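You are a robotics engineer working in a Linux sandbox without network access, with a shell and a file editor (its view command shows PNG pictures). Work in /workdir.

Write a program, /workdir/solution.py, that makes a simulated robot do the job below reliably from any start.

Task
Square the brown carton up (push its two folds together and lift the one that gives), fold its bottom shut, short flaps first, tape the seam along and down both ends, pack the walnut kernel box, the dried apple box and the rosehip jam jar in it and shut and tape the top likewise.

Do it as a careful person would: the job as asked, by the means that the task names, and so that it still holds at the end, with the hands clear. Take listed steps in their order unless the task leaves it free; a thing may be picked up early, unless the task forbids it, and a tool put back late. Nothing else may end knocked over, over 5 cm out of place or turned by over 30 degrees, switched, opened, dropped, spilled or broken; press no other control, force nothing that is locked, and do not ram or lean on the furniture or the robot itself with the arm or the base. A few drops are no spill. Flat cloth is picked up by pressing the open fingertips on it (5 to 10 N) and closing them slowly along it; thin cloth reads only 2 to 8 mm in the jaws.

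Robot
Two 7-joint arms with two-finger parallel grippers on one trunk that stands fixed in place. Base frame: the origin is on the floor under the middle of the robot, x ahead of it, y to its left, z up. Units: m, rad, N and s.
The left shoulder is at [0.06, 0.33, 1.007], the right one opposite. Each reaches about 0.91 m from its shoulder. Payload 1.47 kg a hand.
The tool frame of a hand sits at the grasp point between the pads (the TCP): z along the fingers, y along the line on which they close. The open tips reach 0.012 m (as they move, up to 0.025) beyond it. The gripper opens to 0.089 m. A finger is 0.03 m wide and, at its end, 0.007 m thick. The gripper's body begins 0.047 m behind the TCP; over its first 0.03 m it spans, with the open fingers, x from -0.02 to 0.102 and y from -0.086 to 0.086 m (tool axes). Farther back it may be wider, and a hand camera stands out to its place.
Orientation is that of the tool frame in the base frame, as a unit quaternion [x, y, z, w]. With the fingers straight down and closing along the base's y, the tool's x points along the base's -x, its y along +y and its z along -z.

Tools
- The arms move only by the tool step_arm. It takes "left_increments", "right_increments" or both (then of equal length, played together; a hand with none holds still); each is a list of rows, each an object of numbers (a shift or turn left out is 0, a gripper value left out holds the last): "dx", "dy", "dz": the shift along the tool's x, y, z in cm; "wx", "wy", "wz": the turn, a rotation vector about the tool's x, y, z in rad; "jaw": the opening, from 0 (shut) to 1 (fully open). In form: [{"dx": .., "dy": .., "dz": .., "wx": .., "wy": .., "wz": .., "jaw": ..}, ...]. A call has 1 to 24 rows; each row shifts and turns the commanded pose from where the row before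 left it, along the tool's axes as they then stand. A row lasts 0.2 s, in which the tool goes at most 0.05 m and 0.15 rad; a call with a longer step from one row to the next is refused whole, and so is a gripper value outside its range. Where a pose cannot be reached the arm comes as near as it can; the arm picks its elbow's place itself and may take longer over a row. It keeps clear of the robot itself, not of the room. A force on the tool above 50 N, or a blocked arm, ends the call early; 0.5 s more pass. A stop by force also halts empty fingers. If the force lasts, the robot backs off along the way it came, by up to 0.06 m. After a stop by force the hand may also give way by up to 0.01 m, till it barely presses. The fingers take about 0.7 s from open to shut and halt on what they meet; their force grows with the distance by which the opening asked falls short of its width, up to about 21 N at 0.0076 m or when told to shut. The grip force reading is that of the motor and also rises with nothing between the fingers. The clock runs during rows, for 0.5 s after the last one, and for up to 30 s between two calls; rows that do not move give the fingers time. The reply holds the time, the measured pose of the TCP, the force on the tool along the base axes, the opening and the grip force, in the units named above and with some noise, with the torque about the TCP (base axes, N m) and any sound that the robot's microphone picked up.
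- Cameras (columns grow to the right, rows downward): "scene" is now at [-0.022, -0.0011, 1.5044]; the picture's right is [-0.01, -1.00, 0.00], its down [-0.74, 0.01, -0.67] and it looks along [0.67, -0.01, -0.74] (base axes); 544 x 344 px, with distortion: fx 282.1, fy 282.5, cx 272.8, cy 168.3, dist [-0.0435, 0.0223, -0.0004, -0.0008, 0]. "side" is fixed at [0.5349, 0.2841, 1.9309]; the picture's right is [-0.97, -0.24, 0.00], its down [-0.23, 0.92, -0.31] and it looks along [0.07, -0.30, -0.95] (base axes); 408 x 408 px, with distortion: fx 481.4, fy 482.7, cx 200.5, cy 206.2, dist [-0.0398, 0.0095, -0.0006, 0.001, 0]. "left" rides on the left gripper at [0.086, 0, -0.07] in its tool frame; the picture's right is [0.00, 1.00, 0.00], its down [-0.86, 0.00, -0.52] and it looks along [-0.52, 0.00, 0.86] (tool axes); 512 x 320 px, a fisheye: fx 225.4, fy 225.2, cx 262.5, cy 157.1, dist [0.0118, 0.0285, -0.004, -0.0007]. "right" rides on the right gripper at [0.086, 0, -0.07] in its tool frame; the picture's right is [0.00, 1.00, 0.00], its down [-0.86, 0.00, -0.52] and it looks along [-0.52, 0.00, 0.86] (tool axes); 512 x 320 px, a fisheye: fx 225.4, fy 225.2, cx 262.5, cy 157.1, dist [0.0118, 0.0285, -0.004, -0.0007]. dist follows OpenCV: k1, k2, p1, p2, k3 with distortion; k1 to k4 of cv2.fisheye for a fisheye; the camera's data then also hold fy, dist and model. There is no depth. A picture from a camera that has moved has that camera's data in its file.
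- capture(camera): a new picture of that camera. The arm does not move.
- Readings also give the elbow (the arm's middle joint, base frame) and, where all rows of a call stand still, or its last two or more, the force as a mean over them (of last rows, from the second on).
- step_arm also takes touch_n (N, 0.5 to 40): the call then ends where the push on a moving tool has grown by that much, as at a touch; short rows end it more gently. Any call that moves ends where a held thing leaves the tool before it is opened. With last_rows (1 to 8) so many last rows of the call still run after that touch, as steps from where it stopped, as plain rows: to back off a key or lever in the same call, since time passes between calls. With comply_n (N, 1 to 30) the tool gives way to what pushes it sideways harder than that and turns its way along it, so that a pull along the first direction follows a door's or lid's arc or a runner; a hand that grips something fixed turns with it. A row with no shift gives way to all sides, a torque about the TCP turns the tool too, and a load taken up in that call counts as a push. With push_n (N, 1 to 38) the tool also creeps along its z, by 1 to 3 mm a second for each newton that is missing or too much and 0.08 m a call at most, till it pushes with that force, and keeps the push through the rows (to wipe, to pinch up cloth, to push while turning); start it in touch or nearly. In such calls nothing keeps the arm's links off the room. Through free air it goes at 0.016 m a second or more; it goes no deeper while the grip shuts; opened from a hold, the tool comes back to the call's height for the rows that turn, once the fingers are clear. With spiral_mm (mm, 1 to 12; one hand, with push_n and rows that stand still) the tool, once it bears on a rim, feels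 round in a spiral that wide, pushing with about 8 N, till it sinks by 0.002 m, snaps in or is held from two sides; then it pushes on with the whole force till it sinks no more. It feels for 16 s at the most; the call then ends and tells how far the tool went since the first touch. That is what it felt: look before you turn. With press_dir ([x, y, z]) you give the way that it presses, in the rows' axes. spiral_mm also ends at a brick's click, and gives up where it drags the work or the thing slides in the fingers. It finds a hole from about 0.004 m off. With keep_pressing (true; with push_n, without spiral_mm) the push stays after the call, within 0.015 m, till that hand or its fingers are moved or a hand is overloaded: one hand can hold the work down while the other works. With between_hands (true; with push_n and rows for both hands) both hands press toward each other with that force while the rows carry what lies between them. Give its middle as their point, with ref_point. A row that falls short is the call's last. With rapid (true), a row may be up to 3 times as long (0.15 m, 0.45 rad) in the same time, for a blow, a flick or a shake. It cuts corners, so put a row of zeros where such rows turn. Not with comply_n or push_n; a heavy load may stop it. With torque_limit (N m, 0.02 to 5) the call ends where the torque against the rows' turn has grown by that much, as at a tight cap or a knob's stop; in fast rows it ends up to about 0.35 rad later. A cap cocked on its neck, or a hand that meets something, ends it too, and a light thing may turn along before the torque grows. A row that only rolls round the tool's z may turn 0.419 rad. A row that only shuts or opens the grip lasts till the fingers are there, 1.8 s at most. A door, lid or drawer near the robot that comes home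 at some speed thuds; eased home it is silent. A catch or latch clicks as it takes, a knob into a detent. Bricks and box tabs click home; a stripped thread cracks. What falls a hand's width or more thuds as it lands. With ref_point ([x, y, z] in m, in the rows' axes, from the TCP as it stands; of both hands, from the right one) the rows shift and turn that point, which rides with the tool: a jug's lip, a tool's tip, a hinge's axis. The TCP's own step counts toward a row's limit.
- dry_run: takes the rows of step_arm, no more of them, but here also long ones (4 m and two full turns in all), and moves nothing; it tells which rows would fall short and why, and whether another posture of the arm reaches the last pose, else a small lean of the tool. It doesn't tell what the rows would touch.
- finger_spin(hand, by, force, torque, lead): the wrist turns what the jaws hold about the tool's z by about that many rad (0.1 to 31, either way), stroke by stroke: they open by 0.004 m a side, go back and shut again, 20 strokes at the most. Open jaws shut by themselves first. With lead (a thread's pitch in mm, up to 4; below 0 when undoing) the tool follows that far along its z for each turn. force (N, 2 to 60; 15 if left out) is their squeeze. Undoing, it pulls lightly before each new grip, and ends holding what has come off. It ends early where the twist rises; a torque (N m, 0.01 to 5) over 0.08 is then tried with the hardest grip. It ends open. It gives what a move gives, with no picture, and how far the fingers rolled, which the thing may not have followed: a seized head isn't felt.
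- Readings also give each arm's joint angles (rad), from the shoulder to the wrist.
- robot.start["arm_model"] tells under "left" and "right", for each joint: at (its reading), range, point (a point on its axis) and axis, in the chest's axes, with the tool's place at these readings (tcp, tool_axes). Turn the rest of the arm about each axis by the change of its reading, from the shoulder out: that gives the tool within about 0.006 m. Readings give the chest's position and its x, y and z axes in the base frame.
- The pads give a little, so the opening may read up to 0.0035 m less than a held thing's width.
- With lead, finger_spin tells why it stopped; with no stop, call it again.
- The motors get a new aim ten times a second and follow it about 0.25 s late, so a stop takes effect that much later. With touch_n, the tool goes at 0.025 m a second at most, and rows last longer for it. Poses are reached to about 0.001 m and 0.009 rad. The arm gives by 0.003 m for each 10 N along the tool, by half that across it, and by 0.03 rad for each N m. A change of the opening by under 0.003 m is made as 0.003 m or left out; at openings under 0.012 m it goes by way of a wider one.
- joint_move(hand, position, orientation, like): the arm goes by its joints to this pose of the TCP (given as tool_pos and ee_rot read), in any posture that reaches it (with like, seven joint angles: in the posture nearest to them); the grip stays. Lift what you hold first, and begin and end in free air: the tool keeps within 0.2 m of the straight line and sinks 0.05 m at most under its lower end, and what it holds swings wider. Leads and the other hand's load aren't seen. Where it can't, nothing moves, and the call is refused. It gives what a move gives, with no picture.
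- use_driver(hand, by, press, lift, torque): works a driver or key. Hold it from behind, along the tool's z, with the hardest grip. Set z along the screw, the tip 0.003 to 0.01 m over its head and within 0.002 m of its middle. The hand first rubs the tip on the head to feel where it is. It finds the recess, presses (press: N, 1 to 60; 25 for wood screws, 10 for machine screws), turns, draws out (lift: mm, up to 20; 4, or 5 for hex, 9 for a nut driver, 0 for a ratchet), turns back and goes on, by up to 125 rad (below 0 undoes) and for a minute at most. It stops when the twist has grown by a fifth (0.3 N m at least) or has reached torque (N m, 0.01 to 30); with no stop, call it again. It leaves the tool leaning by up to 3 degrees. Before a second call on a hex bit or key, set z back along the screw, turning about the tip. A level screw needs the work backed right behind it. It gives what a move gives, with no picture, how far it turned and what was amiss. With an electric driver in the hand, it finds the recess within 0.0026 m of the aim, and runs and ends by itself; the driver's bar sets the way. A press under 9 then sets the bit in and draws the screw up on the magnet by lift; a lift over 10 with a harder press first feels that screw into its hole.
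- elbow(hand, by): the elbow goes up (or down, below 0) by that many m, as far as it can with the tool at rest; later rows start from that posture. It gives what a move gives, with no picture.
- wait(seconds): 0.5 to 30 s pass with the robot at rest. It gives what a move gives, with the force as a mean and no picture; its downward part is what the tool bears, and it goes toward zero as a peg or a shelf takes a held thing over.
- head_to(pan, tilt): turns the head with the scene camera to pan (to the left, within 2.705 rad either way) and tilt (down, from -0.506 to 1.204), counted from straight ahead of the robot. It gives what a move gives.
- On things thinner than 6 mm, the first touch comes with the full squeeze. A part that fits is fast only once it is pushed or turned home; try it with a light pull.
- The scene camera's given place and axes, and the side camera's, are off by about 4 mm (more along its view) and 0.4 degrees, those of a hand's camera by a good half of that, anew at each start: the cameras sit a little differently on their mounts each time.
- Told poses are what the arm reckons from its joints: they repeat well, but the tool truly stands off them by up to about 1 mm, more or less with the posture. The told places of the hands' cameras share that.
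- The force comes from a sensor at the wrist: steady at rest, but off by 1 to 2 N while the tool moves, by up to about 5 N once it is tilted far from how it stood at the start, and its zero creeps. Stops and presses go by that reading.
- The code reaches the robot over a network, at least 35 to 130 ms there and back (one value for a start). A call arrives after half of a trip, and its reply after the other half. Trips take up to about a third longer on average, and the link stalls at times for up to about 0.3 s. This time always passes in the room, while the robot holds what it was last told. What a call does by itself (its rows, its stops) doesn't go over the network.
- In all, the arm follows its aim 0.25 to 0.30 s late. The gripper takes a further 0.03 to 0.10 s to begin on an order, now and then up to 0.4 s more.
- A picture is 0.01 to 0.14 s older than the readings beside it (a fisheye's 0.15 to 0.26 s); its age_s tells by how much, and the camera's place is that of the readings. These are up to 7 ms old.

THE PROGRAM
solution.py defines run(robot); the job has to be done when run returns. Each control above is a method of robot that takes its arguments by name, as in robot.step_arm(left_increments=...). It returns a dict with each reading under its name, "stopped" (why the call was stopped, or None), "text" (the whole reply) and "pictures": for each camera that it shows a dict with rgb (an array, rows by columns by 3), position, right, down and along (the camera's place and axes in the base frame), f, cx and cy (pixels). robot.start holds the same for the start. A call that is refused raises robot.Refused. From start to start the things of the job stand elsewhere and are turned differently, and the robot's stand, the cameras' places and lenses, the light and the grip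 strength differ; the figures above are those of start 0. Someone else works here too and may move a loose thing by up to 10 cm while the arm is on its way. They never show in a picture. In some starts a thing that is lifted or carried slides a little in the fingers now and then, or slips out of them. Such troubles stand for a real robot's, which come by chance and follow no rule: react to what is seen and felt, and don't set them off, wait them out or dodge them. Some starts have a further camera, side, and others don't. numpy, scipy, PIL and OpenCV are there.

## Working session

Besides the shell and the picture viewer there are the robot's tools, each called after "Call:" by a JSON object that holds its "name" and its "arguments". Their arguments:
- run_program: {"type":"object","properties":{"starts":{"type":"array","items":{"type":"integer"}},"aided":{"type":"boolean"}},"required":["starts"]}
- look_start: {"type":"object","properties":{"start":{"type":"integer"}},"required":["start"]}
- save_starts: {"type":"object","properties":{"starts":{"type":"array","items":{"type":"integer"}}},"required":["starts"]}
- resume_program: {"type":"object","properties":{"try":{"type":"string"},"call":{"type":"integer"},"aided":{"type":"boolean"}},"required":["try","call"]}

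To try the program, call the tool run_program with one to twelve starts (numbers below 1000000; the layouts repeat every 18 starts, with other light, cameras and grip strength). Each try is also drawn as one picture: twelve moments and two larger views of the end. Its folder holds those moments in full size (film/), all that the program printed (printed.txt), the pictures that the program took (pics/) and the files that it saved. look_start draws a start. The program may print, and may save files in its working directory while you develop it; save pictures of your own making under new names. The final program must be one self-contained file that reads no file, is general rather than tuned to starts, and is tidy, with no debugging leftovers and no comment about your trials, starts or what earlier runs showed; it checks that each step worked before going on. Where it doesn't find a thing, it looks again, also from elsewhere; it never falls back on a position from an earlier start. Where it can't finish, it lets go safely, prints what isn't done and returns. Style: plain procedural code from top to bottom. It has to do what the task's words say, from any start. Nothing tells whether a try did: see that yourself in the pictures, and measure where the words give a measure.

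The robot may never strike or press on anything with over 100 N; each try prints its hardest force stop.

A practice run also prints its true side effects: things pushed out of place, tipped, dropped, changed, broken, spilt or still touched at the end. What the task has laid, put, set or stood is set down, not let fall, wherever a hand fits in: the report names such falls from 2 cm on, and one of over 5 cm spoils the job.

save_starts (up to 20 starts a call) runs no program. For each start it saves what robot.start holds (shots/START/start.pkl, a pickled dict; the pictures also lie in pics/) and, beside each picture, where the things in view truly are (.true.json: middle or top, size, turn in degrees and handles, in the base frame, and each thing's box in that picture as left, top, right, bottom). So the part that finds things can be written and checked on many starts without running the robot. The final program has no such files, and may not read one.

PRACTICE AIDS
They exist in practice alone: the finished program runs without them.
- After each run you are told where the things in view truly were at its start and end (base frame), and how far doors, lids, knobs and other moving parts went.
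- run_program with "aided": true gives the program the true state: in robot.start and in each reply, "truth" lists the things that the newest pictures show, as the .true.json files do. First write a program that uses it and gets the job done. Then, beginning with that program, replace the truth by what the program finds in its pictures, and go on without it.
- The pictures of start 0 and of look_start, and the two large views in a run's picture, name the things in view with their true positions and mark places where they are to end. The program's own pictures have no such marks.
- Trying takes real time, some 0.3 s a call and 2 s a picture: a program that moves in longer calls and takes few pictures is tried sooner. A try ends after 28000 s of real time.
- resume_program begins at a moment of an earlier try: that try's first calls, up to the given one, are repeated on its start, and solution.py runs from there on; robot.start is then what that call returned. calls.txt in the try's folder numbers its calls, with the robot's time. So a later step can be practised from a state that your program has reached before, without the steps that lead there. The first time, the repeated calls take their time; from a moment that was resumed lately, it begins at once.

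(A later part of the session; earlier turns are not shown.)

```bash
cd /workdir && cat src/c_job.py | sed -n 330,760p
```

```text
        go('right', [hanging(heading, height, GUN_TILT) for height in (0.03, 0.07)], step=0.025)
    raise GiveUp('the tape gun does not sit right in the hand')


def rolling(top, heading, roller, tilt, along, height, facing, slope, force):
    """The pose that presses the roller on the carton's outline with a force.

    The outline faces 0 on the right wall, 90 on top and 180 on the left wall. The slope is that of the handle.
    """
    ex, ey = axes(heading)
    normal = Z * sin(facing) - ey * cos(facing)
    position, rotation = placed(top + along * ey + height * Z + ROLLER_RADIUS * normal,
                                tool(ex, -ey * cos(slope) - Z * sin(slope)), roller)
    lever = unit(rotation @ roller)
    lengthwise = lever * (lever @ normal)
    return position - force * (0.0007 * lengthwise + 0.0022 * (normal - lengthwise)), rotation @ turn(Y, tilt)


def tape_seam(top, heading, seated):
    """Rolls the tape up the right wall, along the seam and down the left wall, and cuts it."""
    ex, ey = axes(heading)
    end, face, tail = LENGTH / 2 + 0.002, 0.002, -0.062
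    top, roller, tilt = top.copy(), ROLLER, GUN_TILT

    def poses(*places):
        return [rolling(top, heading, roller, tilt, *place) for place in places]

    def bear(place, step=0.006):
        """Rolls to a place and sets the push there. A push that twists the gun in the jaws is as hard as it can be."""
        normal = Z * sin(place[2]) - ey * cos(place[2])
        for _ in range(6):
            go('right', poses(place), step=step, rest=3)
            missing = place[4] - (force_on('right') - zero) @ normal
            quiet('bear', place, force_on('right') - zero, reading('right', 'width'))
            if abs(missing) < 0.15 * place[4] or 0 < missing < 1.5 and reading('right', 'width') > width + 0.001:
                return
            top[:] -= normal * np.clip(0.0012 * missing * (0.5 if place[2] == 90 else 1), -0.004, 0.004)
        raise GiveUp('the roller does not bear on the carton')

    entry, start = (-end - 0.08, tail + 0.02, 0, 104, 0), (-end - 0.02, tail, 0, 114, 0)
    enter('right', poses(entry, start, (-end, face, 90, 80, 0), (0, face, 90, 90, 0), (end, face, 90, 55, 0),
                         (end, tail, 180, 41, 0), (end + 0.09, tail, 180, 84, 0)))
    roller, tilt = gun_seat(seated)
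    go('right', poses(start), step=0.02, rest=3)
    zero, width = steady_force('right'), reading('right', 'width')
    heard.clear()
    for push in (4.5, 5.5):
        for height in (tail, -0.04, -0.015):
            bear((-end, height, 0, 114, push))
        if 'rip' in heard:
            break
        go('right', poses((-end - 0.02, -0.015, 0, 114, 0), start), step=0.01)
    else:
        raise GiveUp('the tape did not take hold')
    go('right', poses((-end, -0.003, 10, 112, 4), (-end, face, 30, 98, 1.5), (-end, face + 0.004, 55, 85, 0),
                      (-0.098, face + 0.007, 90, 80, 0), (-0.093, face + 0.005, 90, 80, 0)), step=0.003, swing=0.06, rest=2)
    quiet('corner', force_on('right') - zero, reading('right', 'width'))
    for along, slope in ((-0.092, 80), (-0.045, 85), (-0.005, 90)):
        bear((along, face, 90, slope, 9), 0.008)
    aside = steadying(top, heading)
    go('left', [shifted(closing(top, heading, 90), 0.012 * Z), shifted(aside, 0.015 * Z + 0.02 * ey),
                shifted(aside, 0.012 * Z)], step=0.02, jaw=0)
    hold_zero = steady_force('left')
    go('left', shifted(aside, -0.008 * Z), step=0.005, rest=3)
    if not press('left', -Z, 15, hold_zero):
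        raise GiveUp('the carton is not held down')
    for along, slope in ((0.04, 80), (0.085, 60)):
        bear((along, face, 90, slope, 8), 0.008)
    go('right', poses((end, face, 90, 55, 6.5), (end + 0.004, face, 125, 50, 4), (end + 0.006, face, 160, 44, 2),
                      (end + 0.006, -0.004, 180, 41, 0), (end + 0.005, -0.012, 180, 41, 0)), step=0.005, rest=2)
    quiet('corner', force_on('right') - zero, reading('right', 'width'))
    for height in (-0.012, -0.035, tail):
        bear((end, height, 180, 41, 4.5))
    go('right', poses((end + 0.008, tail, 180, 41, 0)), step=0.006)
    for away, slope in ((0.014, 48), (0.03, 62), (0.06, 74), (0.09, 84), (0.11, 88), (0.13, 88)):
        go('right', poses((end + away, tail, 180, slope, 0)), step=0.01, rest=1)
        quiet('cut', away, slope, force_on('right') - zero)
        if 'snap' in heard:
            break
    else:
        raise GiveUp('the tape was not cut')
    go('left', [shifted(aside, 0.03 * Z), shifted(aside, 0.12 * Z + 0.15 * Y)])
    return poses((end + 0.06, 0.03, 180, 85, 0), (end - 0.02, 0.12, 180, 85, 0))


def check_tape(height):
    """Looks at the seam and at both ends."""
    top, heading = top_of(height)
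    ex, ey = axes(heading)
    enter('right', [(top - 0.11 * ey + 0.09 * Z, tool(-Z + 0.2 * X, -ey))])
    go('right', aim['right'], jaw=FULL_JAW, rest=3)
    enter('left', [(top + 0.2 * ey + 0.06 * Z, tool(pointing(heading - 90, 15), Z))])
    go('left', aim['left'], jaw=FULL_JAW, rest=3)
    pictures = look(*HANDS)
    sight(CARTON, standing_shape(height, (90, 90, 90, 90)), pictures, 0.03)
    top, heading = top_of(height)
    ex, ey = axes(heading)
    for picture, outward in zip(pictures, (ey, -ey)):
        points = top + vec((0.04, 0), (0.08, 0), (0.102, 0.014), (0.102, 0.026), (0.102, 0.042)) @ vec(outward, -Z)
        if not taped(picture, points, ex):
            raise GiveUp('the tape does not lie along the seam and down both ends')


def run_tape(height):
    lay_gun_back()
    seated = take_gun()
    seat_gun(seated)
    sight(CARTON, standing_shape(height, (90, 90, 90, 90)), look('left'), 0.03)
    return tape_seam(*top_of(height), seated)


def tape(height):
    way_out = attempt(['right'], run_tape, height)
    try:
        go('right', way_out)
    except GiveUp as trouble:
        print('Lifting the hand straight up, because %s.' % trouble)
        withdraw('right')
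    attempt(['right'], lay_gun_back)
    check_tape(height)


# ---------------------------------------------------------------- turning the carton over

def turn_over():
    """Takes the carton between the hands by its ends and rolls it over on the right fingertips, on to the work spot."""
    place, heading = seen[CARTON]
    spot, spot_heading = SPOT, SPOT_HEADING
    depth, opening = 0.05, 0.07
    start, high, end = place + (BOTTOM_UP - depth) * Z, spot + 0.165 * Z, spot + (depth - 0.002) * Z

    def left(middle, heading, away, angle):
        ey = axes(heading)[1]
        return placed(middle + (LENGTH / 2 + away) * ey, tool(-ey, turn(ey, angle) @ Z), tip_reach(opening) * Z)

    def right(middle, heading, away, down):
        ey = axes(heading)[1]
        return placed(middle - (LENGTH / 2 + away) * ey, tool(pointing(heading, down) + 0.565 * ey, -ey), TIP - 0.015 * X)

    squeeze = -0.0005
    ways = [[left(start + 0.15 * Z, heading, 0.04, way), left(start, heading, 0.025, way), left(start, heading, squeeze, way)]
            + [left(high, spot_heading, squeeze, way * part) for part in (1, 0.75, 0.5, 0.25, 0)]
            + [left(end, spot_heading, squeeze, 0)] for way in (180, -180)]
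    lefts = ways[enter('left', *ways)]
    ways = [[right(start + 0.13 * Z - 0.05 * axes(heading)[0], heading, 0.025, down), right(start, heading, 0.025, down),
             right(start, heading, squeeze, down)] + [right(high, spot_heading, squeeze, down)] * 5
            + [right(end, spot_heading, squeeze, down)] for down in (47, 33)]
    rights = ways[enter('right', *ways)]
    move(lefts[1], rights[1], left_jaw=opening, right_jaw=0, rest=3)
    confirm(CARTON, standing_shape(BOTTOM_UP, (90, 90, 90, 90)), *HANDS)
    zero = force_on('right')
    move(lefts[2], rights[2], step=0.005, rest=3)
    quiet('squeeze', force_on('right') - zero)
    ey = axes(heading)[1]
    for _ in range(5):
        missing = 5 + (force_on('right') - zero) @ ey
        if missing < 1:
            break
        rights = [shifted(pose, 0.001 * missing * ey) for pose in rights]
        go('right', rights[2], step=0.003, rest=3)
        quiet('squeeze', force_on('right') - zero)
    else:
        raise GiveUp('the carton is not between the hands')
    laden.update(left=CARTON, right=CARTON)
    move(lefts[3:8], rights[3:8], step=0.015, swing=0.1)
    move(lefts[8], rights[8], step=0.012, rest=2)
    laden.clear()
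    ey = axes(spot_heading)[1]
    move(shifted(lefts[8], 0.02 * ey), shifted(rights[8], -0.03 * ey), step=0.01)
    move(shifted(lefts[8], 0.03 * ey + 0.22 * Z), shifted(rights[8], -0.03 * ey - 0.06 * axes(spot_heading)[0] + 0.2 * Z))
    seen[CARTON] = SPOT, SPOT_HEADING
    if not sight(CARTON, standing_shape(UPRIGHT), look(*HANDS)):
        raise GiveUp('the carton does not stand upright')


# ---------------------------------------------------------------- packing

def splaying(top, heading, angle):
    """The pose in which the right hand has the edge of the near long flap between its fingers."""
    ex, ey = axes(heading)
    outward = ex * sin(angle) + Z * cos(angle)
    return top - WIDTH / 2 * ex + 0.062 * outward - 0.045 * ey, tool(-outward, -ey)


def hold_open(top, heading):
    """Takes the near long flap, slides the carton toward the left arm and bends that flap outward for good.

    Meanwhile the left hand keeps the carton from tipping by the far flap.
    """
    ex, ey = axes(heading)
    pinch, slid = splaying(top, heading, 0), top + PACKING_SLIDE * ey
    bending = [shifted(splaying(slid, heading, angle), -0.002 * Z) for angle in np.linspace(0, SPLAY_MOST, 10)]
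    stays = [(slid + WIDTH / 2 * ex + 0.05 * ey + 0.064 * Z, tool(-Z - 0.2 * ey, side * ey)) for side in (1, -1)]
    stay = stays[enter('left', *[[shifted(stay, 0.12 * Z + 0.03 * ey), stay] for stay in stays])]
    enter('right', [shifted(pinch, 0.12 * Z), pinch] + bending)
    move(aim['left'], shifted(pinch, 0.045 * Z), left_jaw=0.045, right_jaw=0.04, rest=1)
    confirm(CARTON, standing_shape(UPRIGHT), *HANDS)
    go('right', pinch, step=0.015)
    take('right', CARTON, 0.002, 0.007)
    go('right', shifted(splaying(slid, heading, 0), 0.001 * Z), step=0.01)
    go('left', [shifted(stay, 0.05 * Z), stay], step=0.02)
    take('left', CARTON, 0.002, 0.007)
    go('right', bending, step=0.008, swing=0.08, rest=2)
    go('right', shifted(splaying(slid, heading, SPLAY), -0.003 * Z), step=0.008, swing=0.08, rest=2)
    grip('left', 0.03)
    shift('left', 0.12 * Z)
    seen[CARTON] = slid - UPRIGHT * Z, heading
    confirm(CARTON, standing_shape(UPRIGHT, (SPLAY, 0, 0, 0)), 'left')
    return slid, heading


def let_flap_go(top, heading):
    """Eases the flap back to where it rests, slides the carton back and lets go."""
    ey = axes(heading)[1]
    go('right', splaying(top, heading, SPLAY_REST), step=0.01, swing=0.06)
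    shift('right', -PACKING_SLIDE * ey, step=0.008, rest=2)
    seen[CARTON] = top - UPRIGHT * Z - PACKING_SLIDE * ey, heading
    grip('right', 0.03)
    go('right', backed(aim['right'], 0.06), step=0.02)
    rise('right')


def inside(along, height, opening):
    """The pose of the left hand with its fingertips at a height over the carton's bottom."""
    floor, heading = top_of(FLOOR)
    ex, ey = axes(heading)
    point = floor + along * ey - 0.004 * ex
    lean = np.clip((np.linalg.norm((point - arms['left']['points'][1])[:2]) - 0.682) / 0.31, 0, 0.5)
    return placed(point + height * Z, tool(-Z * np.sqrt(1 - lean ** 2) - ey * lean, -ex), tip_reach(opening) * Z)


def way_in(along, height, opening):
    over = shifted(inside(along, 0.23, opening), 0.04 * axes(seen[CARTON][1])[1])
    return [over, inside(along, 0.12, opening), inside(along, height, opening)]


def pinches(name, place, heading, most_lean):
    """Ways down to one of the goods for the left hand, as nearly upright as the arm reaches it; none if it is too far off."""
    outward = place - arms['left']['points'][1]
    headings = [heading] if GOODS[name][0] > GOODS[name][1] else heading_of(outward) + vec(0, 45, -45)
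    for pitch, roll, skew in ((0, 0, 0), (0, 6, 0), (7, 6, 0), (14, 0, 0), (14, 10, 0), (14, 12, 12), (22, 12, 12)):
        ways = []
        for heading in headings:
            off = wrap(heading_of(outward) - heading, 180)
            ahead, aside = axes(heading_of(outward) - off + np.clip(off, -skew, skew))
            fingers = (ahead * sin(pitch) - Z * cos(pitch)) * cos(roll) + aside * np.sign(off) * sin(roll)
            for side in (1, -1):
                rotation = tool(fingers, side * (ahead * cos(pitch) + Z * sin(pitch)))
                pose = placed(place + (GOODS[name][2] - PINCH) * Z, rotation, tip_reach(GOODS[name][1]) * Z)
                ways.append([shifted(pose, 0.2 * Z - 0.03 * unit(outward)), shifted(pose, 0.06 * Z), pose])
        if pitch <= most_lean and plan('left', ways)[0] > 0.2:
            quiet('pinch', name, pitch, roll, skew)
            return ways
    return []


def room_wanted(name, others):
    """The shift that would leave room for a finger between a box and the other goods."""
    place, heading = seen[name]
    ahead, aside = axes(heading)
    pictures = look('left') if others else []
    for other in others:
        sight(other, good_shape(other), pictures)
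        points = seen[other][0] + good_shape(other)['lines'].mean(1) @ turn(Z, seen[other][1]).T - place
        beside = min(points[np.abs(points @ ahead) < 0.03] @ aside, key=abs, default=1)
        gap = abs(beside) - GOODS[name][1] / 2
        quiet('gap', other, gap)
        if gap < 0.028:
            return -np.sign(beside) * (0.043 - gap) * aside
    return 0 * aside


def slanted_way(name, by, height, spot):
    """Begins the way on which the left hand brings a spot of its fingers to one of the goods and draws that along.

    The fingers slant as far as the arm's reach asks. Tells their pose at the thing.
    """
    place = seen[name][0]
    outward = heading_of(place - arms['left']['points'][1])
    for lean in (15, 30, 45):
        pose = placed(place + height * Z, tool(pointing(outward, 90 - lean), Z), spot)
        way = [shifted(pose, 0.2 * Z - 0.04 * pointing(outward)), shifted(pose, 0.06 * Z), pose, shifted(pose, by)]
        if plan('left', [way])[0] > 0.2:
            break
    enter('left', way)
    go('left', way[1], jaw=FULL_JAW)
    return shifted(pose, confirm(name, good_shape(name), 'left')[0] - place)


def drag(name, by):
    """Draws one of the goods along: the jar between the fingers, a box under the shut fingertips."""
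    if name == JAR:
        pinch(name, slanted_way(name, by, GOODS[name][2] - 0.018, 0.012 * Z))
        go('left', [shifted(aim['left'], 0.005 * Z), shifted(aim['left'], by + 0.005 * Z)], step=0.01, rest=2)
        feel('left', -0.007 * Z)
        grip('left', FULL_JAW)
    else:
        touch = shifted(slanted_way(name, by, GOODS[name][2], TIP - 0.015 * X), -0.008 * unit(by))
        grip('left', 0)
        go('left', shifted(touch, 0.012 * Z), step=0.015)
        if not feel('left', -0.026 * Z, 3):
            raise GiveUp('the top of the %s was not felt' % name)
        go('left', [shifted(aim['left'], -0.003 * Z), shifted(aim['left'], by - 0.003 * Z)], step=0.006, rest=2)
    note('dragged', name, by, force_on('left'))
    seen[name] = seen[name][0] + by, seen[name][1]
    withdraw('left')


def pick_up(name, others, free_spot):
    """Lifts one of the goods by its top. If it is too far off or too close to another, draws it clear first."""
    for _ in range(3):
        place, heading = find(name, good_shape(name), 'left')
        ways = pinches(name, place, heading, 14 if np.linalg.norm(free_spot - place) > 0.04 else 22)
        by = room_wanted(name, others) if ways else free_spot - place
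        if not by.any():
            break
        drag(name, by)
    else:
        raise GiveUp('the %s cannot be got at' % name)
    way = ways[enter('left', *ways)]
    go('left', way[1], jaw=GOODS[name][1] + 0.02)
    now, new_heading = confirm(name, good_shape(name), 'left')
    swing = turn(Z, new_heading - heading)
    way = [(now + swing @ (position - place), swing @ rotation) for position, rotation in way]
    go('left', way[1], step=0.015)
    pinch(name, way[2])
    go('left', way[1::-1], step=0.025)


def pinch(name, pose):
    """Lowers the open fingers round one of the goods and takes it."""
    width = GOODS[name][1]
    if feel('left', pose[0] - aim['left'][0]) and aim['left'][0][2] > pose[0][2] + 0.005:
        raise GiveUp('the fingers met something on their way round the ' + name)
    take('left', name, width - 0.007, width + 0.005)
    confirm(name, good_shape(name), 'left')


def set_down(name, along):
    """Sets the held thing on the carton's bottom. Close over it, the hand may move aside against a short flap."""
    width, height = GOODS[name][1:]
    entry, zero = min(along, 0.01), force_on('left')
    go('left', way_in(entry, height + 0.012, width)[1:], step=0.015)
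    go('left', inside(along, height + 0.012, width), step=0.006, rest=2)
    quiet('aside', force_on('left'))
    if np.abs(force_on('left') - zero).max() > 6 or not feel('left', -0.04 * Z, 2.5):
        raise GiveUp('the %s did not come to rest on the bottom' % name)
    quiet('rest', name, pose_of('left')[0][2] - inside(along, height - PINCH, width)[0][2], force_on('left'))
    grip('left', width + 0.009)
    floor, heading = top_of(FLOOR)
    seen[name] = floor + along * axes(heading)[1], heading
    go('left', [inside(along, height + 0.012, width)] + way_in(entry, height + 0.02, width)[::-1], step=0.02)


def along_carton(name):
    """How far to the left of the carton's middle a thing was seen last; None if that was outside it."""
    ahead, along = np.array(axes(seen[CARTON][1])) @ (seen[name][0] - seen[CARTON][0])
    return along if abs(ahead) < WIDTH / 2 and abs(along) < LENGTH / 2 else None


def look_inside(name):
    """Looks into the carton for a thing, and tells how far to the left of the middle it stands."""
    seen[name] = np.r_[seen[name][0][:2], TABLE + FLOOR], seen[name][1]
    if np.linalg.norm(aim['left'][0] - way_in(0, 0, 0)[0][0]) > 0.05:
        enter('left', way_in(0, 0.02, 0))
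    go('left', way_in(0, 0, 0)[0], jaw=GOODS[name][1] + 0.018, rest=2)
    pictures = look('left')
    sight(CARTON, standing_shape(UPRIGHT, (SPLAY, 0, 0, 0)), pictures, 0.03)
    if not sight(name, good_shape(name), pictures, 0.08, 90) or along_carton(name) is None:
        raise GiveUp('the %s is not seen in the carton' % name)
    return along_carton(name)


def push_to_end(name, side):
    """Slides a box along the carton's bottom to an end with the shut fingers."""
    length, width, height = GOODS[name]
    behind = along_carton(name) - side * (width / 2 + 0.022 - 0.004 * side + 0.015 * abs(sin(seen[name][1] - seen[CARTON][1])))
    go('left', way_in(behind, height + 0.015, 0)[1:], jaw=0, step=0.02, rest=2)
    if feel('left', inside(behind, 0.019, 0)[0] - aim['left'][0], 3):
        raise GiveUp('the fingers did not get down beside the ' + name)
    go('left', inside(side * (0.089 - width), 0.019, 0), step=0.003, touch=6, rest=2)
    quiet('pushed', name, force_on('left'), np.array(axes(seen[CARTON][1])) @ (tip_of('left') - seen[CARTON][0]))
    seen[name] = seen[CARTON][0] + FLOOR * Z + side * (0.096 - width / 2) * axes(seen[CARTON][1])[1], seen[CARTON][1]
    go('left', [backed(shifted(aim['left'], -side * 0.008 * axes(seen[CARTON][1])[1]), 0.005)] + way_in(0, 0.07, 0)[::-1], step=0.02)


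def pack(name, along, others, free_spot):
    """Puts one of the goods into the carton, the jar in the middle and a box at the end to which along points."""
    width, height = GOODS[name][1:]
    side = np.sign(along)
    if along_carton(name) is None:
        pick_up(name, others, free_spot)
        enter('left', way_in(min(along, 0.01), height - PINCH, width))
        set_down(name, along)
    for _ in range(4):
        now = look_inside(name)
        if not side or side * now > 0.058:
            return
        if side * now > 0.006:
            push_to_end(name, side)
        else:
            way = way_in(now + side * 0.002, height - PINCH - 0.003, width)
            go('left', way[1], jaw=width + 0.014, rest=2)
            pinch(name, way[2])
            set_down(name, along)
    raise GiveUp('the %s did not get to its end of the carton' % name)


def pack_goods():
    free_spot, others = seen['walnut kernel box'][0], list(GOODS)
    top, heading = attempt(HANDS, lambda: hold_open(*top_of(UPRIGHT)))
    for name, along in zip(GOODS, (-0.025, 0.028, 0)):
        others.remove(name)
        attempt(['left'], pack, name, along, others, free_spot)
    let_flap_go(top, heading)


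def whole_job():
    survey()
    attempt(HANDS, square_up)
    attempt(HANDS, stand_carton)
    attempt(HANDS, shut_flaps, BOTTOM_UP, 0)
    tape(BOTTOM_UP)
    attempt(HANDS, turn_over)
    pack_goods()
    attempt(HANDS, shut_flaps, UPRIGHT, SPLAY_REST)
    tape(UPRIGHT)
```

```bash
cd /workdir && cat src/b_see.py && cat src/dbg.py && cat tr.sh b.sh tmp/ed.py
```

```text
# ---------------------------------------------------------------- pictures

def project(picture, points):
    """The pixels at which points show."""
    x, y, z = [(points - picture['position']) @ picture[axis] for axis in ('right', 'down', 'along')]
    k = picture['dist']
    if picture['model'] == 'fisheye':
        across = np.hypot(x, y) + 1e-9
        angle = np.arctan2(across, z)
        scale = angle * np.polyval([k[3], k[2], k[1], k[0], 1], angle ** 2) / across
    else:
        z = np.maximum(z, 1e-3)
        scale = np.polyval([k[1], k[0], 1], (x * x + y * y) / (z * z)) / z
    return np.stack([picture['cx'] + picture['f'] * x * scale, picture['cy'] + picture['fy'] * y * scale], -1)


def edge_maps(log):
    """For each of twelve directions, how clearly a step of colour or a thin line runs that way through each pixel.

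    Card and wood differ mostly in tint, so that counts most.
    """
    colours = log @ np.array([[2, 2, 2], [-17, 30, -13], [5, 0, -5]], np.float32).T
    columns, rows = np.meshgrid(np.arange(-9, 10), np.arange(-9, 10))
    maps = []
    for angle in range(0, 180, 15):
        along, across = columns * cos(angle) + rows * sin(angle), (rows * cos(angle) - columns * sin(angle)) / 1.5
        bell = np.exp(-(along / 4) ** 2 / 2 - across ** 2 / 2)
        step, line = across * bell, (across ** 2 - np.average(across ** 2, weights=bell)) * bell
        maps.append(np.sqrt(sum((cv2.filter2D(colours, -1, 2 * kernel / np.abs(kernel).sum()) ** 2).sum(-1)
                                for kernel in (step, 1.3 * line))))
    maps = np.dstack(maps)
    nearby = cv2.blur(cv2.dilate(maps.max(-1), np.ones((7, 7))), (7, 7))
    return (maps - maps.mean(-1, keepdims=True)) / (0.6 + 0.6 * nearby[..., None])


def clear_view(picture, pose, width):
    """Which pixels of a hand's camera are not taken up by its fingers, its body or the lens's rim."""
    clear = np.zeros(picture['rgb'].shape[:2], np.uint8)
    cv2.circle(clear, (round(picture['cx']), round(picture['cy'])), round(1.1 * picture['f']), 1, -1)
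    end = tip_reach(width)
    for side in (1, -1):
        for near, far, inner, outer, half in ((end - 0.04, end, width / 2, width / 2 + 0.011, 0.015),
                                              (-0.045, end - 0.04, width / 2, 0.03 + 0.5 * width, 0.018),
                                              (-0.07, -0.047, 0, 0.05 + 0.42 * width, 0.022)):
            corners = vec(*[(x, side * y, z) for x in (-half, half) for y in (inner, outer) for z in (near, far)])
            pixels = project(picture, pose[0] + corners @ pose[1].T)
            cv2.fillConvexPoly(clear, cv2.convexHull(np.round(pixels).astype(np.int32)), 0)
    return cv2.erode(clear, np.ones((9, 9))).astype(np.float32)


def prepared(picture, clear):
    """Adds the picture's edges and, for each of the known colours, how well each pixel matches it."""
    rgb = picture['rgb'].astype(np.float32)
    log = np.log(rgb + 0.05 * np.median(rgb) + 1)
    hue = cv2.GaussianBlur(log[..., :2] - log[..., 1:], (0, 0), 0.7)
    paint = np.dstack([np.exp(-(((hue - colour[:2]) / colour[2:]) ** 2).sum(-1) / 2) for colour in COLOURS.values()])
    clear = clear[..., None]
    return dict(picture, clear=clear, edges=edge_maps(log) * clear, paint=paint.astype(np.float32) * clear)


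def look(*cameras):
    """Fresh pictures from these cameras."""
    hands = {camera: aim[camera] for camera in cameras if camera in HANDS}
    if hands:
        move(**hands, rest=1)
    pictures = []
    for camera in cameras:
        picture = call('capture', camera=camera)['pictures'][camera]
        pictures.append(prepared(picture, clear_view(picture, pose_of(camera), reading(camera, 'width'))
                                 if camera in HANDS else np.ones(picture['rgb'].shape[:2], np.float32)))
    return pictures


def sample(maps, pixels, layers):
    """The values of a stack of maps at pixels, each from its own layer; 0 outside the picture."""
    height, width, depth = maps.shape
    corner = np.floor(pixels).astype(int)
    part = pixels - corner
    within = (corner >= 0).all(-1) & (corner < (width - 1, height - 1)).all(-1)
    index = np.where(within, (corner[..., 1] * width + corner[..., 0]) * depth + layers, 0)
    upper, lower = [maps.take(index + row) * (1 - part[..., 0]) + maps.take(index + row + depth) * part[..., 0]
                    for row in (0, width * depth)]
    return within * (upper * (1 - part[..., 1]) + lower * part[..., 1])


# ---------------------------------------------------------------- shapes

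def pieces(start, end):
    count = max(1, round(np.linalg.norm(end - start) / 0.012))
    points = np.linspace(start, end, count + 1)
    return list(zip(points[:-1], points[1:]))


def ring(middle, radius, count):
    around = np.linspace(0, 360, count + 1)
    return middle + radius * np.stack([cos(around), sin(around), 0 * around], -1)


def circle(middle, radius, count=24):
    points = ring(middle, radius, count)
    return list(zip(points[:-1], points[1:]))


def outline(panel):
    corner, a, b = panel
    return pieces(corner, corner + a) + pieces(corner + b, corner + a + b) \
        + pieces(corner, corner + b) + pieces(corner + a, corner + a + b)


def block(low, high):
    """The top and the four sides of a block, each as a corner and two sides."""
    x, y, z = np.diag(high - low)
    return [(low + z, x, y), (low, x, z), (low + y, x, z), (low, y, z), (low + x, y, z)]


def shape(panels, lines, spots=(), unlike=()):
    """A thing in its own frame: panels that hide what is behind them, short pieces of its edges,
    spots that have a colour and spots beside it that have not."""
    return dict(panels=np.reshape(panels, (-1, 3, 3)), lines=np.reshape(lines, (-1, 2, 3)),
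                spots=np.reshape([spot[0] for spot in [*spots, *unlike]], (-1, 3)),
                colours=np.array([list(COLOURS).index(spot[1]) for spot in [*spots, *unlike]], int),
                signs=np.r_[np.ones(len(spots)), -np.ones(len(unlike))])


def carton_panels(angle, upper, lower):
    """The walls and flaps of the upright carton, from the middle of its walls.

    The angle is that between two walls; upper holds the inward angles of the near, far, left and right flap.
    """
    span = WALL_SPAN * (X * sin(angle) - Y * cos(angle)) + 0.005 * X
    near_right = -span / 2 - (LENGTH + 0.002) / 2 * Y - HEIGHT / 2 * Z
    length = (LENGTH + 0.002) * Y
    walls = [(near_right, length), (near_right + span + length, -length), (near_right + length, span), (near_right + span, -span)]
    panels = []
    for i, ((corner, side), bend) in enumerate(zip(walls, upper)):
        inward, gap, inset = np.cross(unit(side), Z), 0.003 * unit(side), 0.004 * Z * (i > 1)
        panels += [(corner + inset, side, HEIGHT * Z - 2 * inset),
                   (corner + HEIGHT * Z - inset + gap, side - 2 * gap, FLAP * (Z * cos(bend) + inward * sin(bend)))]
        if lower:
            panels.append((corner + inset + gap, side - 2 * gap, -FLAP * Z))
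    return np.array(panels)


def edges_of(panels):
    return [piece for panel in panels for piece in outline(panel)]


def standing_shape(height, flaps=(0, 0, 0, 0)):
    """The carton on the table with its upper creases at this height. What lies deep inside is too dark to count."""
    panels = carton_panels(87, flaps, height > HEIGHT + FLAP / 2)
    panels[:, 0] += (height - HEIGHT / 2) * Z
    dark = vec(0.004 - WIDTH / 2, 0.002 - LENGTH / 2, height - 0.012), (WIDTH - 0.008) * X, (LENGTH - 0.004) * Y
    return shape([*panels, dark], edges_of(panels))


def lying_shape(angle):
    """The carton lying on a long wall, from the middle of that wall."""
    panels = carton_panels(angle, (0, 0, 0, 0), True) @ turn(Y, -90).T
    panels[:, 0] += (WALL_SPAN * (Z * sin(angle) - Y * cos(angle)) + 0.009 * Z) / 2
    return shape(panels, edges_of(panels))


def good_shape(name):
    length, width, height = GOODS[name]
    if length == width:
        lid = [(point, 'gold') for radius in (0.009, 0.02) for point in ring(height * Z, radius, 8)[1:]]
        jam = [(point, 'jam') for point in ring(0.03 * Z, width / 2, 8)[1:]]
        return shape(block(vec(-0.017, -0.017, 0), vec(0.017, 0.017, height - 0.002)), circle((height - 0.001) * Z, 0.025), lid + jam,
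                     [(point, 'gold') for point in ring(0.055 * Z, 0.042, 18)[1:]])
    colour = 'green' if 'walnut' in name else 'red'
    panels = block(vec(-length / 2, -width / 2, 0), vec(length / 2, width / 2, height))
    rim = [(vec(x * (length / 2 - 0.004), y * (width / 2 - 0.004), height), colour)
           for x in (-1, -0.5, 0, 0.5, 1) for y in (-1, 0, 1) if abs(x) == 1 or y]
    return shape(panels, edges_of(panels),
                 rim + [(corner + i * a + j * b, colour) for corner, a, b in panels[1:] for i in (0.15, 0.85) for j in (0.15, 0.85)])


def gun_shape():
    """The tape gun as it lies, from its grasp point."""
    hub, handle = HUB * (1, -1, -1), block(vec(-0.105, -0.011, -0.016), vec(0.021, 0.011, 0.012))[0]
    return shape([], circle(hub, HUB_RADIUS) + circle(hub, ROLL_RADIUS) + outline(handle),
                 [(point, 'blue') for point in ring(hub, 0.026, 8)[1:]] + [(point, 'orange') for point in ring(hub, 0.046, 8)[1:]]
                 + [(vec(x, 0, 0.012), 'blue') for x in np.linspace(-0.095, 0.01, 12)])


# ---------------------------------------------------------------- finding things

def unhidden(points, panels, eye):
    """Which points no panel hides from an eye."""
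    clear = np.ones(len(points), bool)
    for corner, a, b in panels:
        basis = np.linalg.inv(np.column_stack([a, b, unit(np.cross(a, b))]))
        origin, ends = basis @ (eye - corner), (points - corner) @ basis.T
        through = (origin[2] * ends[:, 2] < 0) & (np.abs(ends[:, 2]) > 0.001)
        hits = origin + (ends - origin) * (origin[2] / (origin[2] - ends[:, 2] + 1e-12))[:, None]
        clear &= ~(through & (hits[:, :2] > 0).all(1) & (hits[:, :2] < 1).all(1))
    return clear


def search(score, start, spans, steps, rounds):
    """The values near start with the best score, from ever finer grids round the best ones so far.

    The score is asked for many rows of values at once, and for the number of the round.
    """
    def grid(spans, steps):
        ranges = [np.arange(-round(span / step), round(span / step) + 1) * step for span, step in zip(spans, steps)]
        return np.stack(np.meshgrid(*ranges), -1).reshape(-1, len(start))

    steps = np.array(steps, float)
    rows = start + grid(spans, steps)
    for level in range(rounds):
        scores = np.concatenate([score(rows[i:i + 1000], level) for i in range(0, len(rows), 1000)])
        best = rows[np.argsort(-scores)[:60 // (level + 1)]]
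        steps = steps / 2
        rows = np.unique((best[:, None] + grid(np.minimum(spans, steps), steps)).reshape(-1, len(start)).round(6), axis=0)
    return best[0]


def drawn(picture, lines):
    """The middles of short lines in a picture, and the numbers of their directions."""
    ends = project(picture, lines)
    way = ends[..., 1, :] - ends[..., 0, :]
    return ends.mean(-2), np.round(np.arctan2(way[..., 1], way[..., 0]) / np.radians(15)).astype(int) % 12


def visible_parts(thing, picture, pose):
    """The pieces of edge that a picture would show of a thing in a pose, none twice, and its spots, their colours and weights."""
    eye = pose[1].T @ (picture['position'] - pose[0])
    lines = thing['lines'][unhidden(thing['lines'].mean(1), thing['panels'], eye)]
    middles, directions = drawn(picture, pose[0] + lines @ pose[1].T)
    same = (np.linalg.norm(middles[:, None] - middles, axis=-1) < picture['f'] / 70) & (np.abs(wrap(directions[:, None] - directions, 12)) < 2)
    kept = []
    for i in range(len(lines)):
        if not same[i, kept].any():
            kept.append(i)
    shown = unhidden(thing['spots'], thing['panels'], eye)
    signs = thing['signs'][shown]
    return lines[kept], thing['spots'][shown], thing['colours'][shown], signs / max(1, (signs > 0).sum())


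def agreement(thing, pictures, poses, guess, step):
    """A function that tells how well the pictures show a thing, for rows of values that poses turns into its poses."""
    pose = [part[0] for part in poses(np.array([guess]))]
    parts = [visible_parts(thing, picture, pose) for picture in pictures]
    blurred = {}

    def score(rows, level):
        positions, rotations = poses(rows)
        total = 0
        for i, (picture, (lines, spots, colours, weights)) in enumerate(zip(pictures, parts)):
            if (i, level) not in blurred:
                distance = np.linalg.norm(pose[0] + lines.mean(1) @ pose[1].T - picture['position'], axis=1).mean()
                spread = max(0.3, 0.5 * step * picture['f'] / distance / 2 ** level)
                edges, paint = [cv2.GaussianBlur(picture[key], (0, 0), spread) for key in ('edges', 'paint')]
                blurred[i, level] = edges * np.hypot(1, spread / 2), paint
            edges, paint = blurred[i, level]
            ends, dots = [positions[:, None] + points.reshape(-1, 3) @ rotations.transpose(0, 2, 1) for points in (lines, spots)]
            total = total + sample(edges, *drawn(picture, ends.reshape(len(rows), -1, 2, 3))).sum(1) \
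                + len(lines) * sample(paint, project(picture, dots), colours) @ weights
        return total

    return score


def quality(thing, pictures, pose):
    """How clearly the pictures show a thing in a pose: its edges count up to about 0.7, its colours up to 1."""
    edges, paint = np.zeros(2), np.zeros(2)
    for picture in pictures:
        lines, spots, colours, weights = visible_parts(thing, picture, pose)
        middles, directions = drawn(picture, pose[0] + lines @ pose[1].T)
        dots = project(picture, pose[0] + spots @ pose[1].T)
        edges += sample(picture['edges'], middles, directions).sum(), sample(picture['clear'], middles, 0).sum()
        paint += sample(picture['paint'], dots, colours) @ weights, sample(picture['clear'], dots, 0) @ (weights * (weights > 0))
    return edges[0] / max(edges[1], 0.1 * len(thing['lines']), 15) + paint[0] / max(paint[1], 0.5)


def fit(thing, pictures, place, heading, reach, swing):
    """The place and heading near these at which a thing fits the pictures best, and how well it fits there."""
    def poses(rows):
        rotations = Rotation.from_rotvec(np.outer(rows[:, 2], Z), degrees=True).as_matrix()
        return np.c_[rows[:, :2], np.full(len(rows), place[2])], rotations

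    size = np.linalg.norm(thing['lines'][..., :2], axis=-1).mean()

    def refined(start, reach, swing, step):
        score = agreement(thing, pictures, poses, start, step)
        return search(score, start, (*np.broadcast_to(reach, 2), swing), (step, step, np.degrees(step / size)), 4)

    fits = []
    for scope in ((0.024, min(swing, 10), 0.008), (reach, swing, 0.012))[:1 + (np.max(reach) > 0.03)]:
        x, y, angle = refined(refined(vec(place[0], place[1], heading), *scope), 0.008, min(swing, 0.4 / size), 0.004)
        fits.append((vec(x, y, place[2]), angle, quality(thing, pictures, (vec(x, y, place[2]), turn(Z, angle)))))
    return fits[-1] if fits[-1][2] > 1.1 * fits[0][2] else fits[0]


def sight(name, thing, pictures, reach=0.12, swing=30):
    """Looks for a thing round where it was seen last. True if it shows; its place is then noted."""
    place, heading, clarity = fit(thing, pictures, *seen[name], reach, swing * (name != JAR))
    if clarity > (0.48 if name != CARTON else 0.15 if pictures[0]['model'] == 'fisheye' else 0.2):
        seen[name] = place, heading
        return True
    return False


def find(name, thing, hand):
    """Looks at a thing with a hand's camera. If it does not show, searches with the head's camera and looks from elsewhere."""
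    top = np.r_[thing['lines'].mean((0, 1))[:2], thing['lines'][..., 2].max()]
    for aside in (0, 0, 0.12, -0.12):
        view_from(hand, seen[name][0] + turn(Z, seen[name][1]) @ top + aside * Y, 0.36 if top[2] < 0.02 else 0.3)
        if sight(name, thing, look(hand), 0.12 + abs(aside), 180 if name == GUN else 40):
            return seen[name]
        park(hand)
        sight(name, thing, look('scene'), 0.3, {CARTON: 45, GUN: 180}.get(name, 90))
    raise GiveUp('the %s was not found' % name)


def confirm(name, thing, *cameras):
    """Looks again from close by, and tells the thing's place if it is still where the hand is heading."""
    place, heading = seen[name]
    if not sight(name, thing, look(*cameras)) or np.linalg.norm(seen[name][0] - place) > 0.018 or abs(seen[name][1] - heading) > 7:
        raise GiveUp('the %s is no longer where it was' % name)
    return seen[name]


def survey():
    """Takes the arms out of the way and looks over the table for everything."""
    for hand in HANDS:
        park(hand)
    call('head_to', pan=-0.2, tilt=0.85)
    pictures = look('scene')
    seen.update({CARTON: (vec(0.68, -0.2, TABLE), 0), GUN: (vec(0.68, -0.52, TABLE + 0.032), 0)})
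    sight(CARTON, lying_shape(2), pictures, (0.15, 0.25), 40)
    sight(GUN, gun_shape(), pictures, (0.17, 0.25), 60)
    for name in GOODS:
        seen[name] = vec(0.73, 0.15, BOARD), 0
        if not sight(name, good_shape(name), pictures, (0.23, 0.3), 90):
            find(name, good_shape(name), 'left')
            park('left')


def taped(picture, points, across):
    """Whether tape, which is much more orange than the card beside it, lies over all these points."""
    log = np.log(cv2.blur(picture['rgb'].astype(np.float32), (3, 3)) + 3)
    on, beside = [sample(log[..., :1] - log[..., 2:], project(picture, points + side * across[None, None] * vec(1, -1)[:, None, None]), 0)
                  for side in (0.01, 0.05)]
    quiet('tape', on.min(0) - beside.mean(0))
    return (on.min(0) - beside.mean(0)).min() > 0.2


def gun_in_hand():
    """By its roll: how far the gun has slid in the fingers, in its own axes, and the tilt of the fingers against it."""
    pictures = look('right')
    position, rotation = pose_of('right')

    def tilted(angles):
        return rotation @ Rotation.from_rotvec(np.outer(-angles, Y), degrees=True).as_matrix()

    def about_grasp(rows):
        return position + np.einsum('nij,nj->ni', tilted(rows[:, 3]), HUB + rows[:, :3]), tilted(rows[:, 3])

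    def about_hub(rows):
        return position + rows[:, :3] @ rotation.T, tilted(rows[:, 3])

    rims = circle(0 * Z, HUB_RADIUS, 60) + circle(0 * Z, ROLL_RADIUS, 60)
    roll = shape([], rims, [(point, colour) for radius, colour in ((0.031, 'blue'), (0.045, 'orange'))
                            for point in ring(0 * Z, radius, 12)[1:]], [(point, 'blue') for point in ring(0 * Z, 0.045, 24)[1:]])
    start = vec(0, 0, 0, 20)
    rough = search(agreement(roll, pictures, about_grasp, start, 0.002), start, (0.02, 0.006, 0, 39), (0.002, 0.002, 1, 1.5), 3)
    start = np.r_[turn(Y, -rough[3]) @ (HUB + rough[:3]), rough[3]]
    best = search(agreement(shape([], rims), pictures, about_hub, start, 0.001), start, (0.004, 0.001, 0.004, 18), (0.001, 0.001, 0.001, 2), 4)
    clarity = quality(roll, pictures, [part[0] for part in about_hub(best[None])])
    quiet('in hand', turn(Y, best[3]) @ best[:3] - HUB, best[3], clarity)
    if clarity < 0.5:
        raise GiveUp('the tape gun is not in the hand')
    return turn(Y, best[3]) @ best[:3] - HUB, best[3]


# ================================================================ DEBUG
import pickle
np.set_printoptions(precision=4, suppress=True, linewidth=200)
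TR = {}
def quiet(*a): note(*a, file=open('trace.txt', 'a'))
def note(*a, file=None):
    def f(x):
        if isinstance(x, (np.ndarray, list, tuple)): return '[' + ' '.join(f(y) for y in x) + ']'
        if isinstance(x, (float, np.floating)): return ('%.4f' if abs(x) < 0.1 else '%.3f' if abs(x) < 1.3 else '%.1f') % x
        return str(x)
    print('#%d' % link.get('n', 0), *[f(x) for x in a], file=file)
_call = call
def call(name, **k):
    import traceback
    r = _call(name, **k); link['n'] = link.get('n', 0) + 1
    who = '/'.join('%s:%d' % (f.name, f.lineno) for f in traceback.extract_stack()[:-1] if f.name not in ('call', 'move', 'go', 'shift', 'run', 'swing_to', 'feel', 'grip', 'rise', 'steady_force', 'press', 'enter', '<module>') and 'solution' in f.filename)[-60:]
    known = ('time_s', 'left_', 'right_', 'chest', 'head', 'picture', 'scene', 'side', 'left', 'right:', 'truth')
    odd = [l[:170] for l in r['text'].split('\n') if l and (not l.startswith(known) or 'hand' in l[:12]) and 'heard: rip' not in l and 'heard: snap' not in l and 'allow a turn' not in l and 'as was asked' not in l]
    if name == 'joint_move' and abs(k['like'][1]) > 0.1 and np.abs(np.array(r[k['hand'] + '_joint angles']) - k['like']).max() > 0.15: quiet('POSTURE %s for %s' % (r[k['hand'] + '_joint angles'], np.round(k['like'], 2)))
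    heard = [l for l in r['text'].split('\n') if 'heard' in l]
    if heard: quiet(*heard)
    if name != 'capture':
        big = max(np.linalg.norm(r[h + '_wrist_force']) for h in HANDS)
        if odd or big > 22: note('!!', who, name, *odd, 'F', np.round(r['left_wrist_force']), np.round(r['right_wrist_force']))
        with open('trace.txt', 'a') as o:
            o.write('%d t%.0f %s | %s\n' % (link['n'], r['time_s'], who, ' | '.join('%s F%s w%.4f q%s' % (np.round(r[h + '_tool_pos'], 3).tolist(), r[h + '_wrist_force'], r[h + '_width'], np.round(r[h + '_joint angles'], 1).tolist()) for h in HANDS)))
    for t in r.get('truth', []) if name == 'capture' else []: TR[t['name']] = t
    return r
C = 'brown carton'
DATA = []
def callers():
    import traceback
    return [f.name for f in traceback.extract_stack() if 'solution' in f.filename and f.name not in ('look', 'sight', 'callers', 'run', '<module>', 'attempt', 'whole_job', '<lambda>')]
_look = look
def look(*cams):
    TR.clear(); pics = _look(*cams)
    DATA.append(dict(tag='/'.join(callers()), n=link['n'], pics={c: {k: v for k, v in p.items() if k not in ('edges', 'paint', 'clear')} for c, p in zip(cams, pics)}, truth=dict(TR), seen=dict(seen), poses={h: pose_of(h) for h in HANDS}, widths={h: reading(h, 'width') for h in HANDS}))
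    return pics
def true_place(name, thing):
    T = TR
    if name in GOODS and name in T: return np.array(T[name]['centre']), T[name]['yaw'], 180 if 'box' in name else 1e-6
    if name == GUN and 'blue tape gun' in T:
        g = T['blue tape gun']; u, v = axes(g['yaw']); return np.array(g['centre']) - 0.045 * u - 0.019 * v, g['yaw'], 360
    if name == CARTON and C in T:
        if T[C]['centre'][2] < 0.75: return np.array(T[C]['centre']), T[C]['yaw'] + 90, 180
        if C + ' back wall' in T: return (np.array(T[C]['centre']) + T[C + ' back wall']['centre']) / 2, T[C]['yaw'] + 90, 180
_fit, _sight = fit, sight
def fit(*a):
    link['fit'] = _fit(*a); return link['fit']
def sight(name, thing, *a):
    before = seen[name]; ok = _sight(name, thing, *a); f = link['fit']; t = true_place(name, thing); e = np.zeros(3)
    if t: e = np.r_[1000 * np.array(axes(f[1])) @ (f[0] - t[0]), wrap(f[1] - t[1], t[2])]
    flaps = ' '.join('%s=%.0f' % (''.join(w[0] for w in n.split()[2:4]), t['now']) for n, t in sorted(TR.items()) if name == CARTON and ('flap' in n or 'left wall' in n) and abs(t['now']) > 2.5)
    moved = np.linalg.norm(f[0] - before[0])
    loud = not ok or (np.abs(e).max() > 9 or moved > 0.03) and 'survey' not in callers()
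    (note if loud else quiet)('see' if ok else 'UNSEEN', '/'.join(callers()), name, '(%.3f %.3f %.0f) q%.2f moved %.0f' % (*f[0][:2], f[1], f[2], 1000 * moved), 'err %.0f %.0f %.1f' % tuple(e) if t else '', flaps)
    return ok
def begin(robot):
    link.update(robot=robot, reply=robot.start)
    read_arms(robot.start if 'arm_model' in robot.start else pickle.load(open('/workdir/shots/0/start.pkl', 'rb')))
    aim.update({hand: pose_of(hand) for hand in HANDS})
def guarded(f):
    def run(robot):
        begin(robot)
        try: f(robot); note('DONE')
        except GiveUp as e: note('GIVEUP', e)
        finally: pickle.dump(DATA, open('data.pkl', 'wb'))
    return run
def resume(run, n):
    """What was seen up to call n of an earlier try."""
    D = [x for x in pickle.load(open('/workdir/runs/%s/data.pkl' % run, 'rb')) if x['n'] > n]
    seen.update(D[0]['seen'])
# usage: tr.sh RUN[_startN] from to [l|r|q]
f=$(ls -d /workdir/runs/$1* | head -1)/trace.txt
awk -v a=$2 -v b=$3 '{n=$1; sub("#","",n)} n+0>=a&&n+0<=b' $f | grep -v 'view_from' | { [ "$4" = q ] && cat || sed 's/ q\[[^]]*\]//g'; } | sed -E 's/, / /g; s/\b0\./\./g; s/^([0-9]+) t[0-9]+ [^|]*\/([^/]*\/[^/|]*)\|/\1 \2|/' | { case "$4" in l) cut -d'|' -f1,2;; r) cut -d'|' -f1,3;; *) cat;; esac; }
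cd /workdir; cat src/a_core.py src/b_see.py src/c_job.py src/dbg.py src/t.py > solution.py 2>/dev/null; python3 -m py_compile solution.py
def edit(p,*pairs):
    p='/workdir/src/'+p; s=open(p).read()
    for a,b in pairs:
        if isinstance(a,tuple): i=s.index(a[0]); a=s[i:s.index(a[1],i)] if a[1] else s[i:]
        assert a in s,a
        s=s.replace(a,b)
    open(p,'w').write(s)
```

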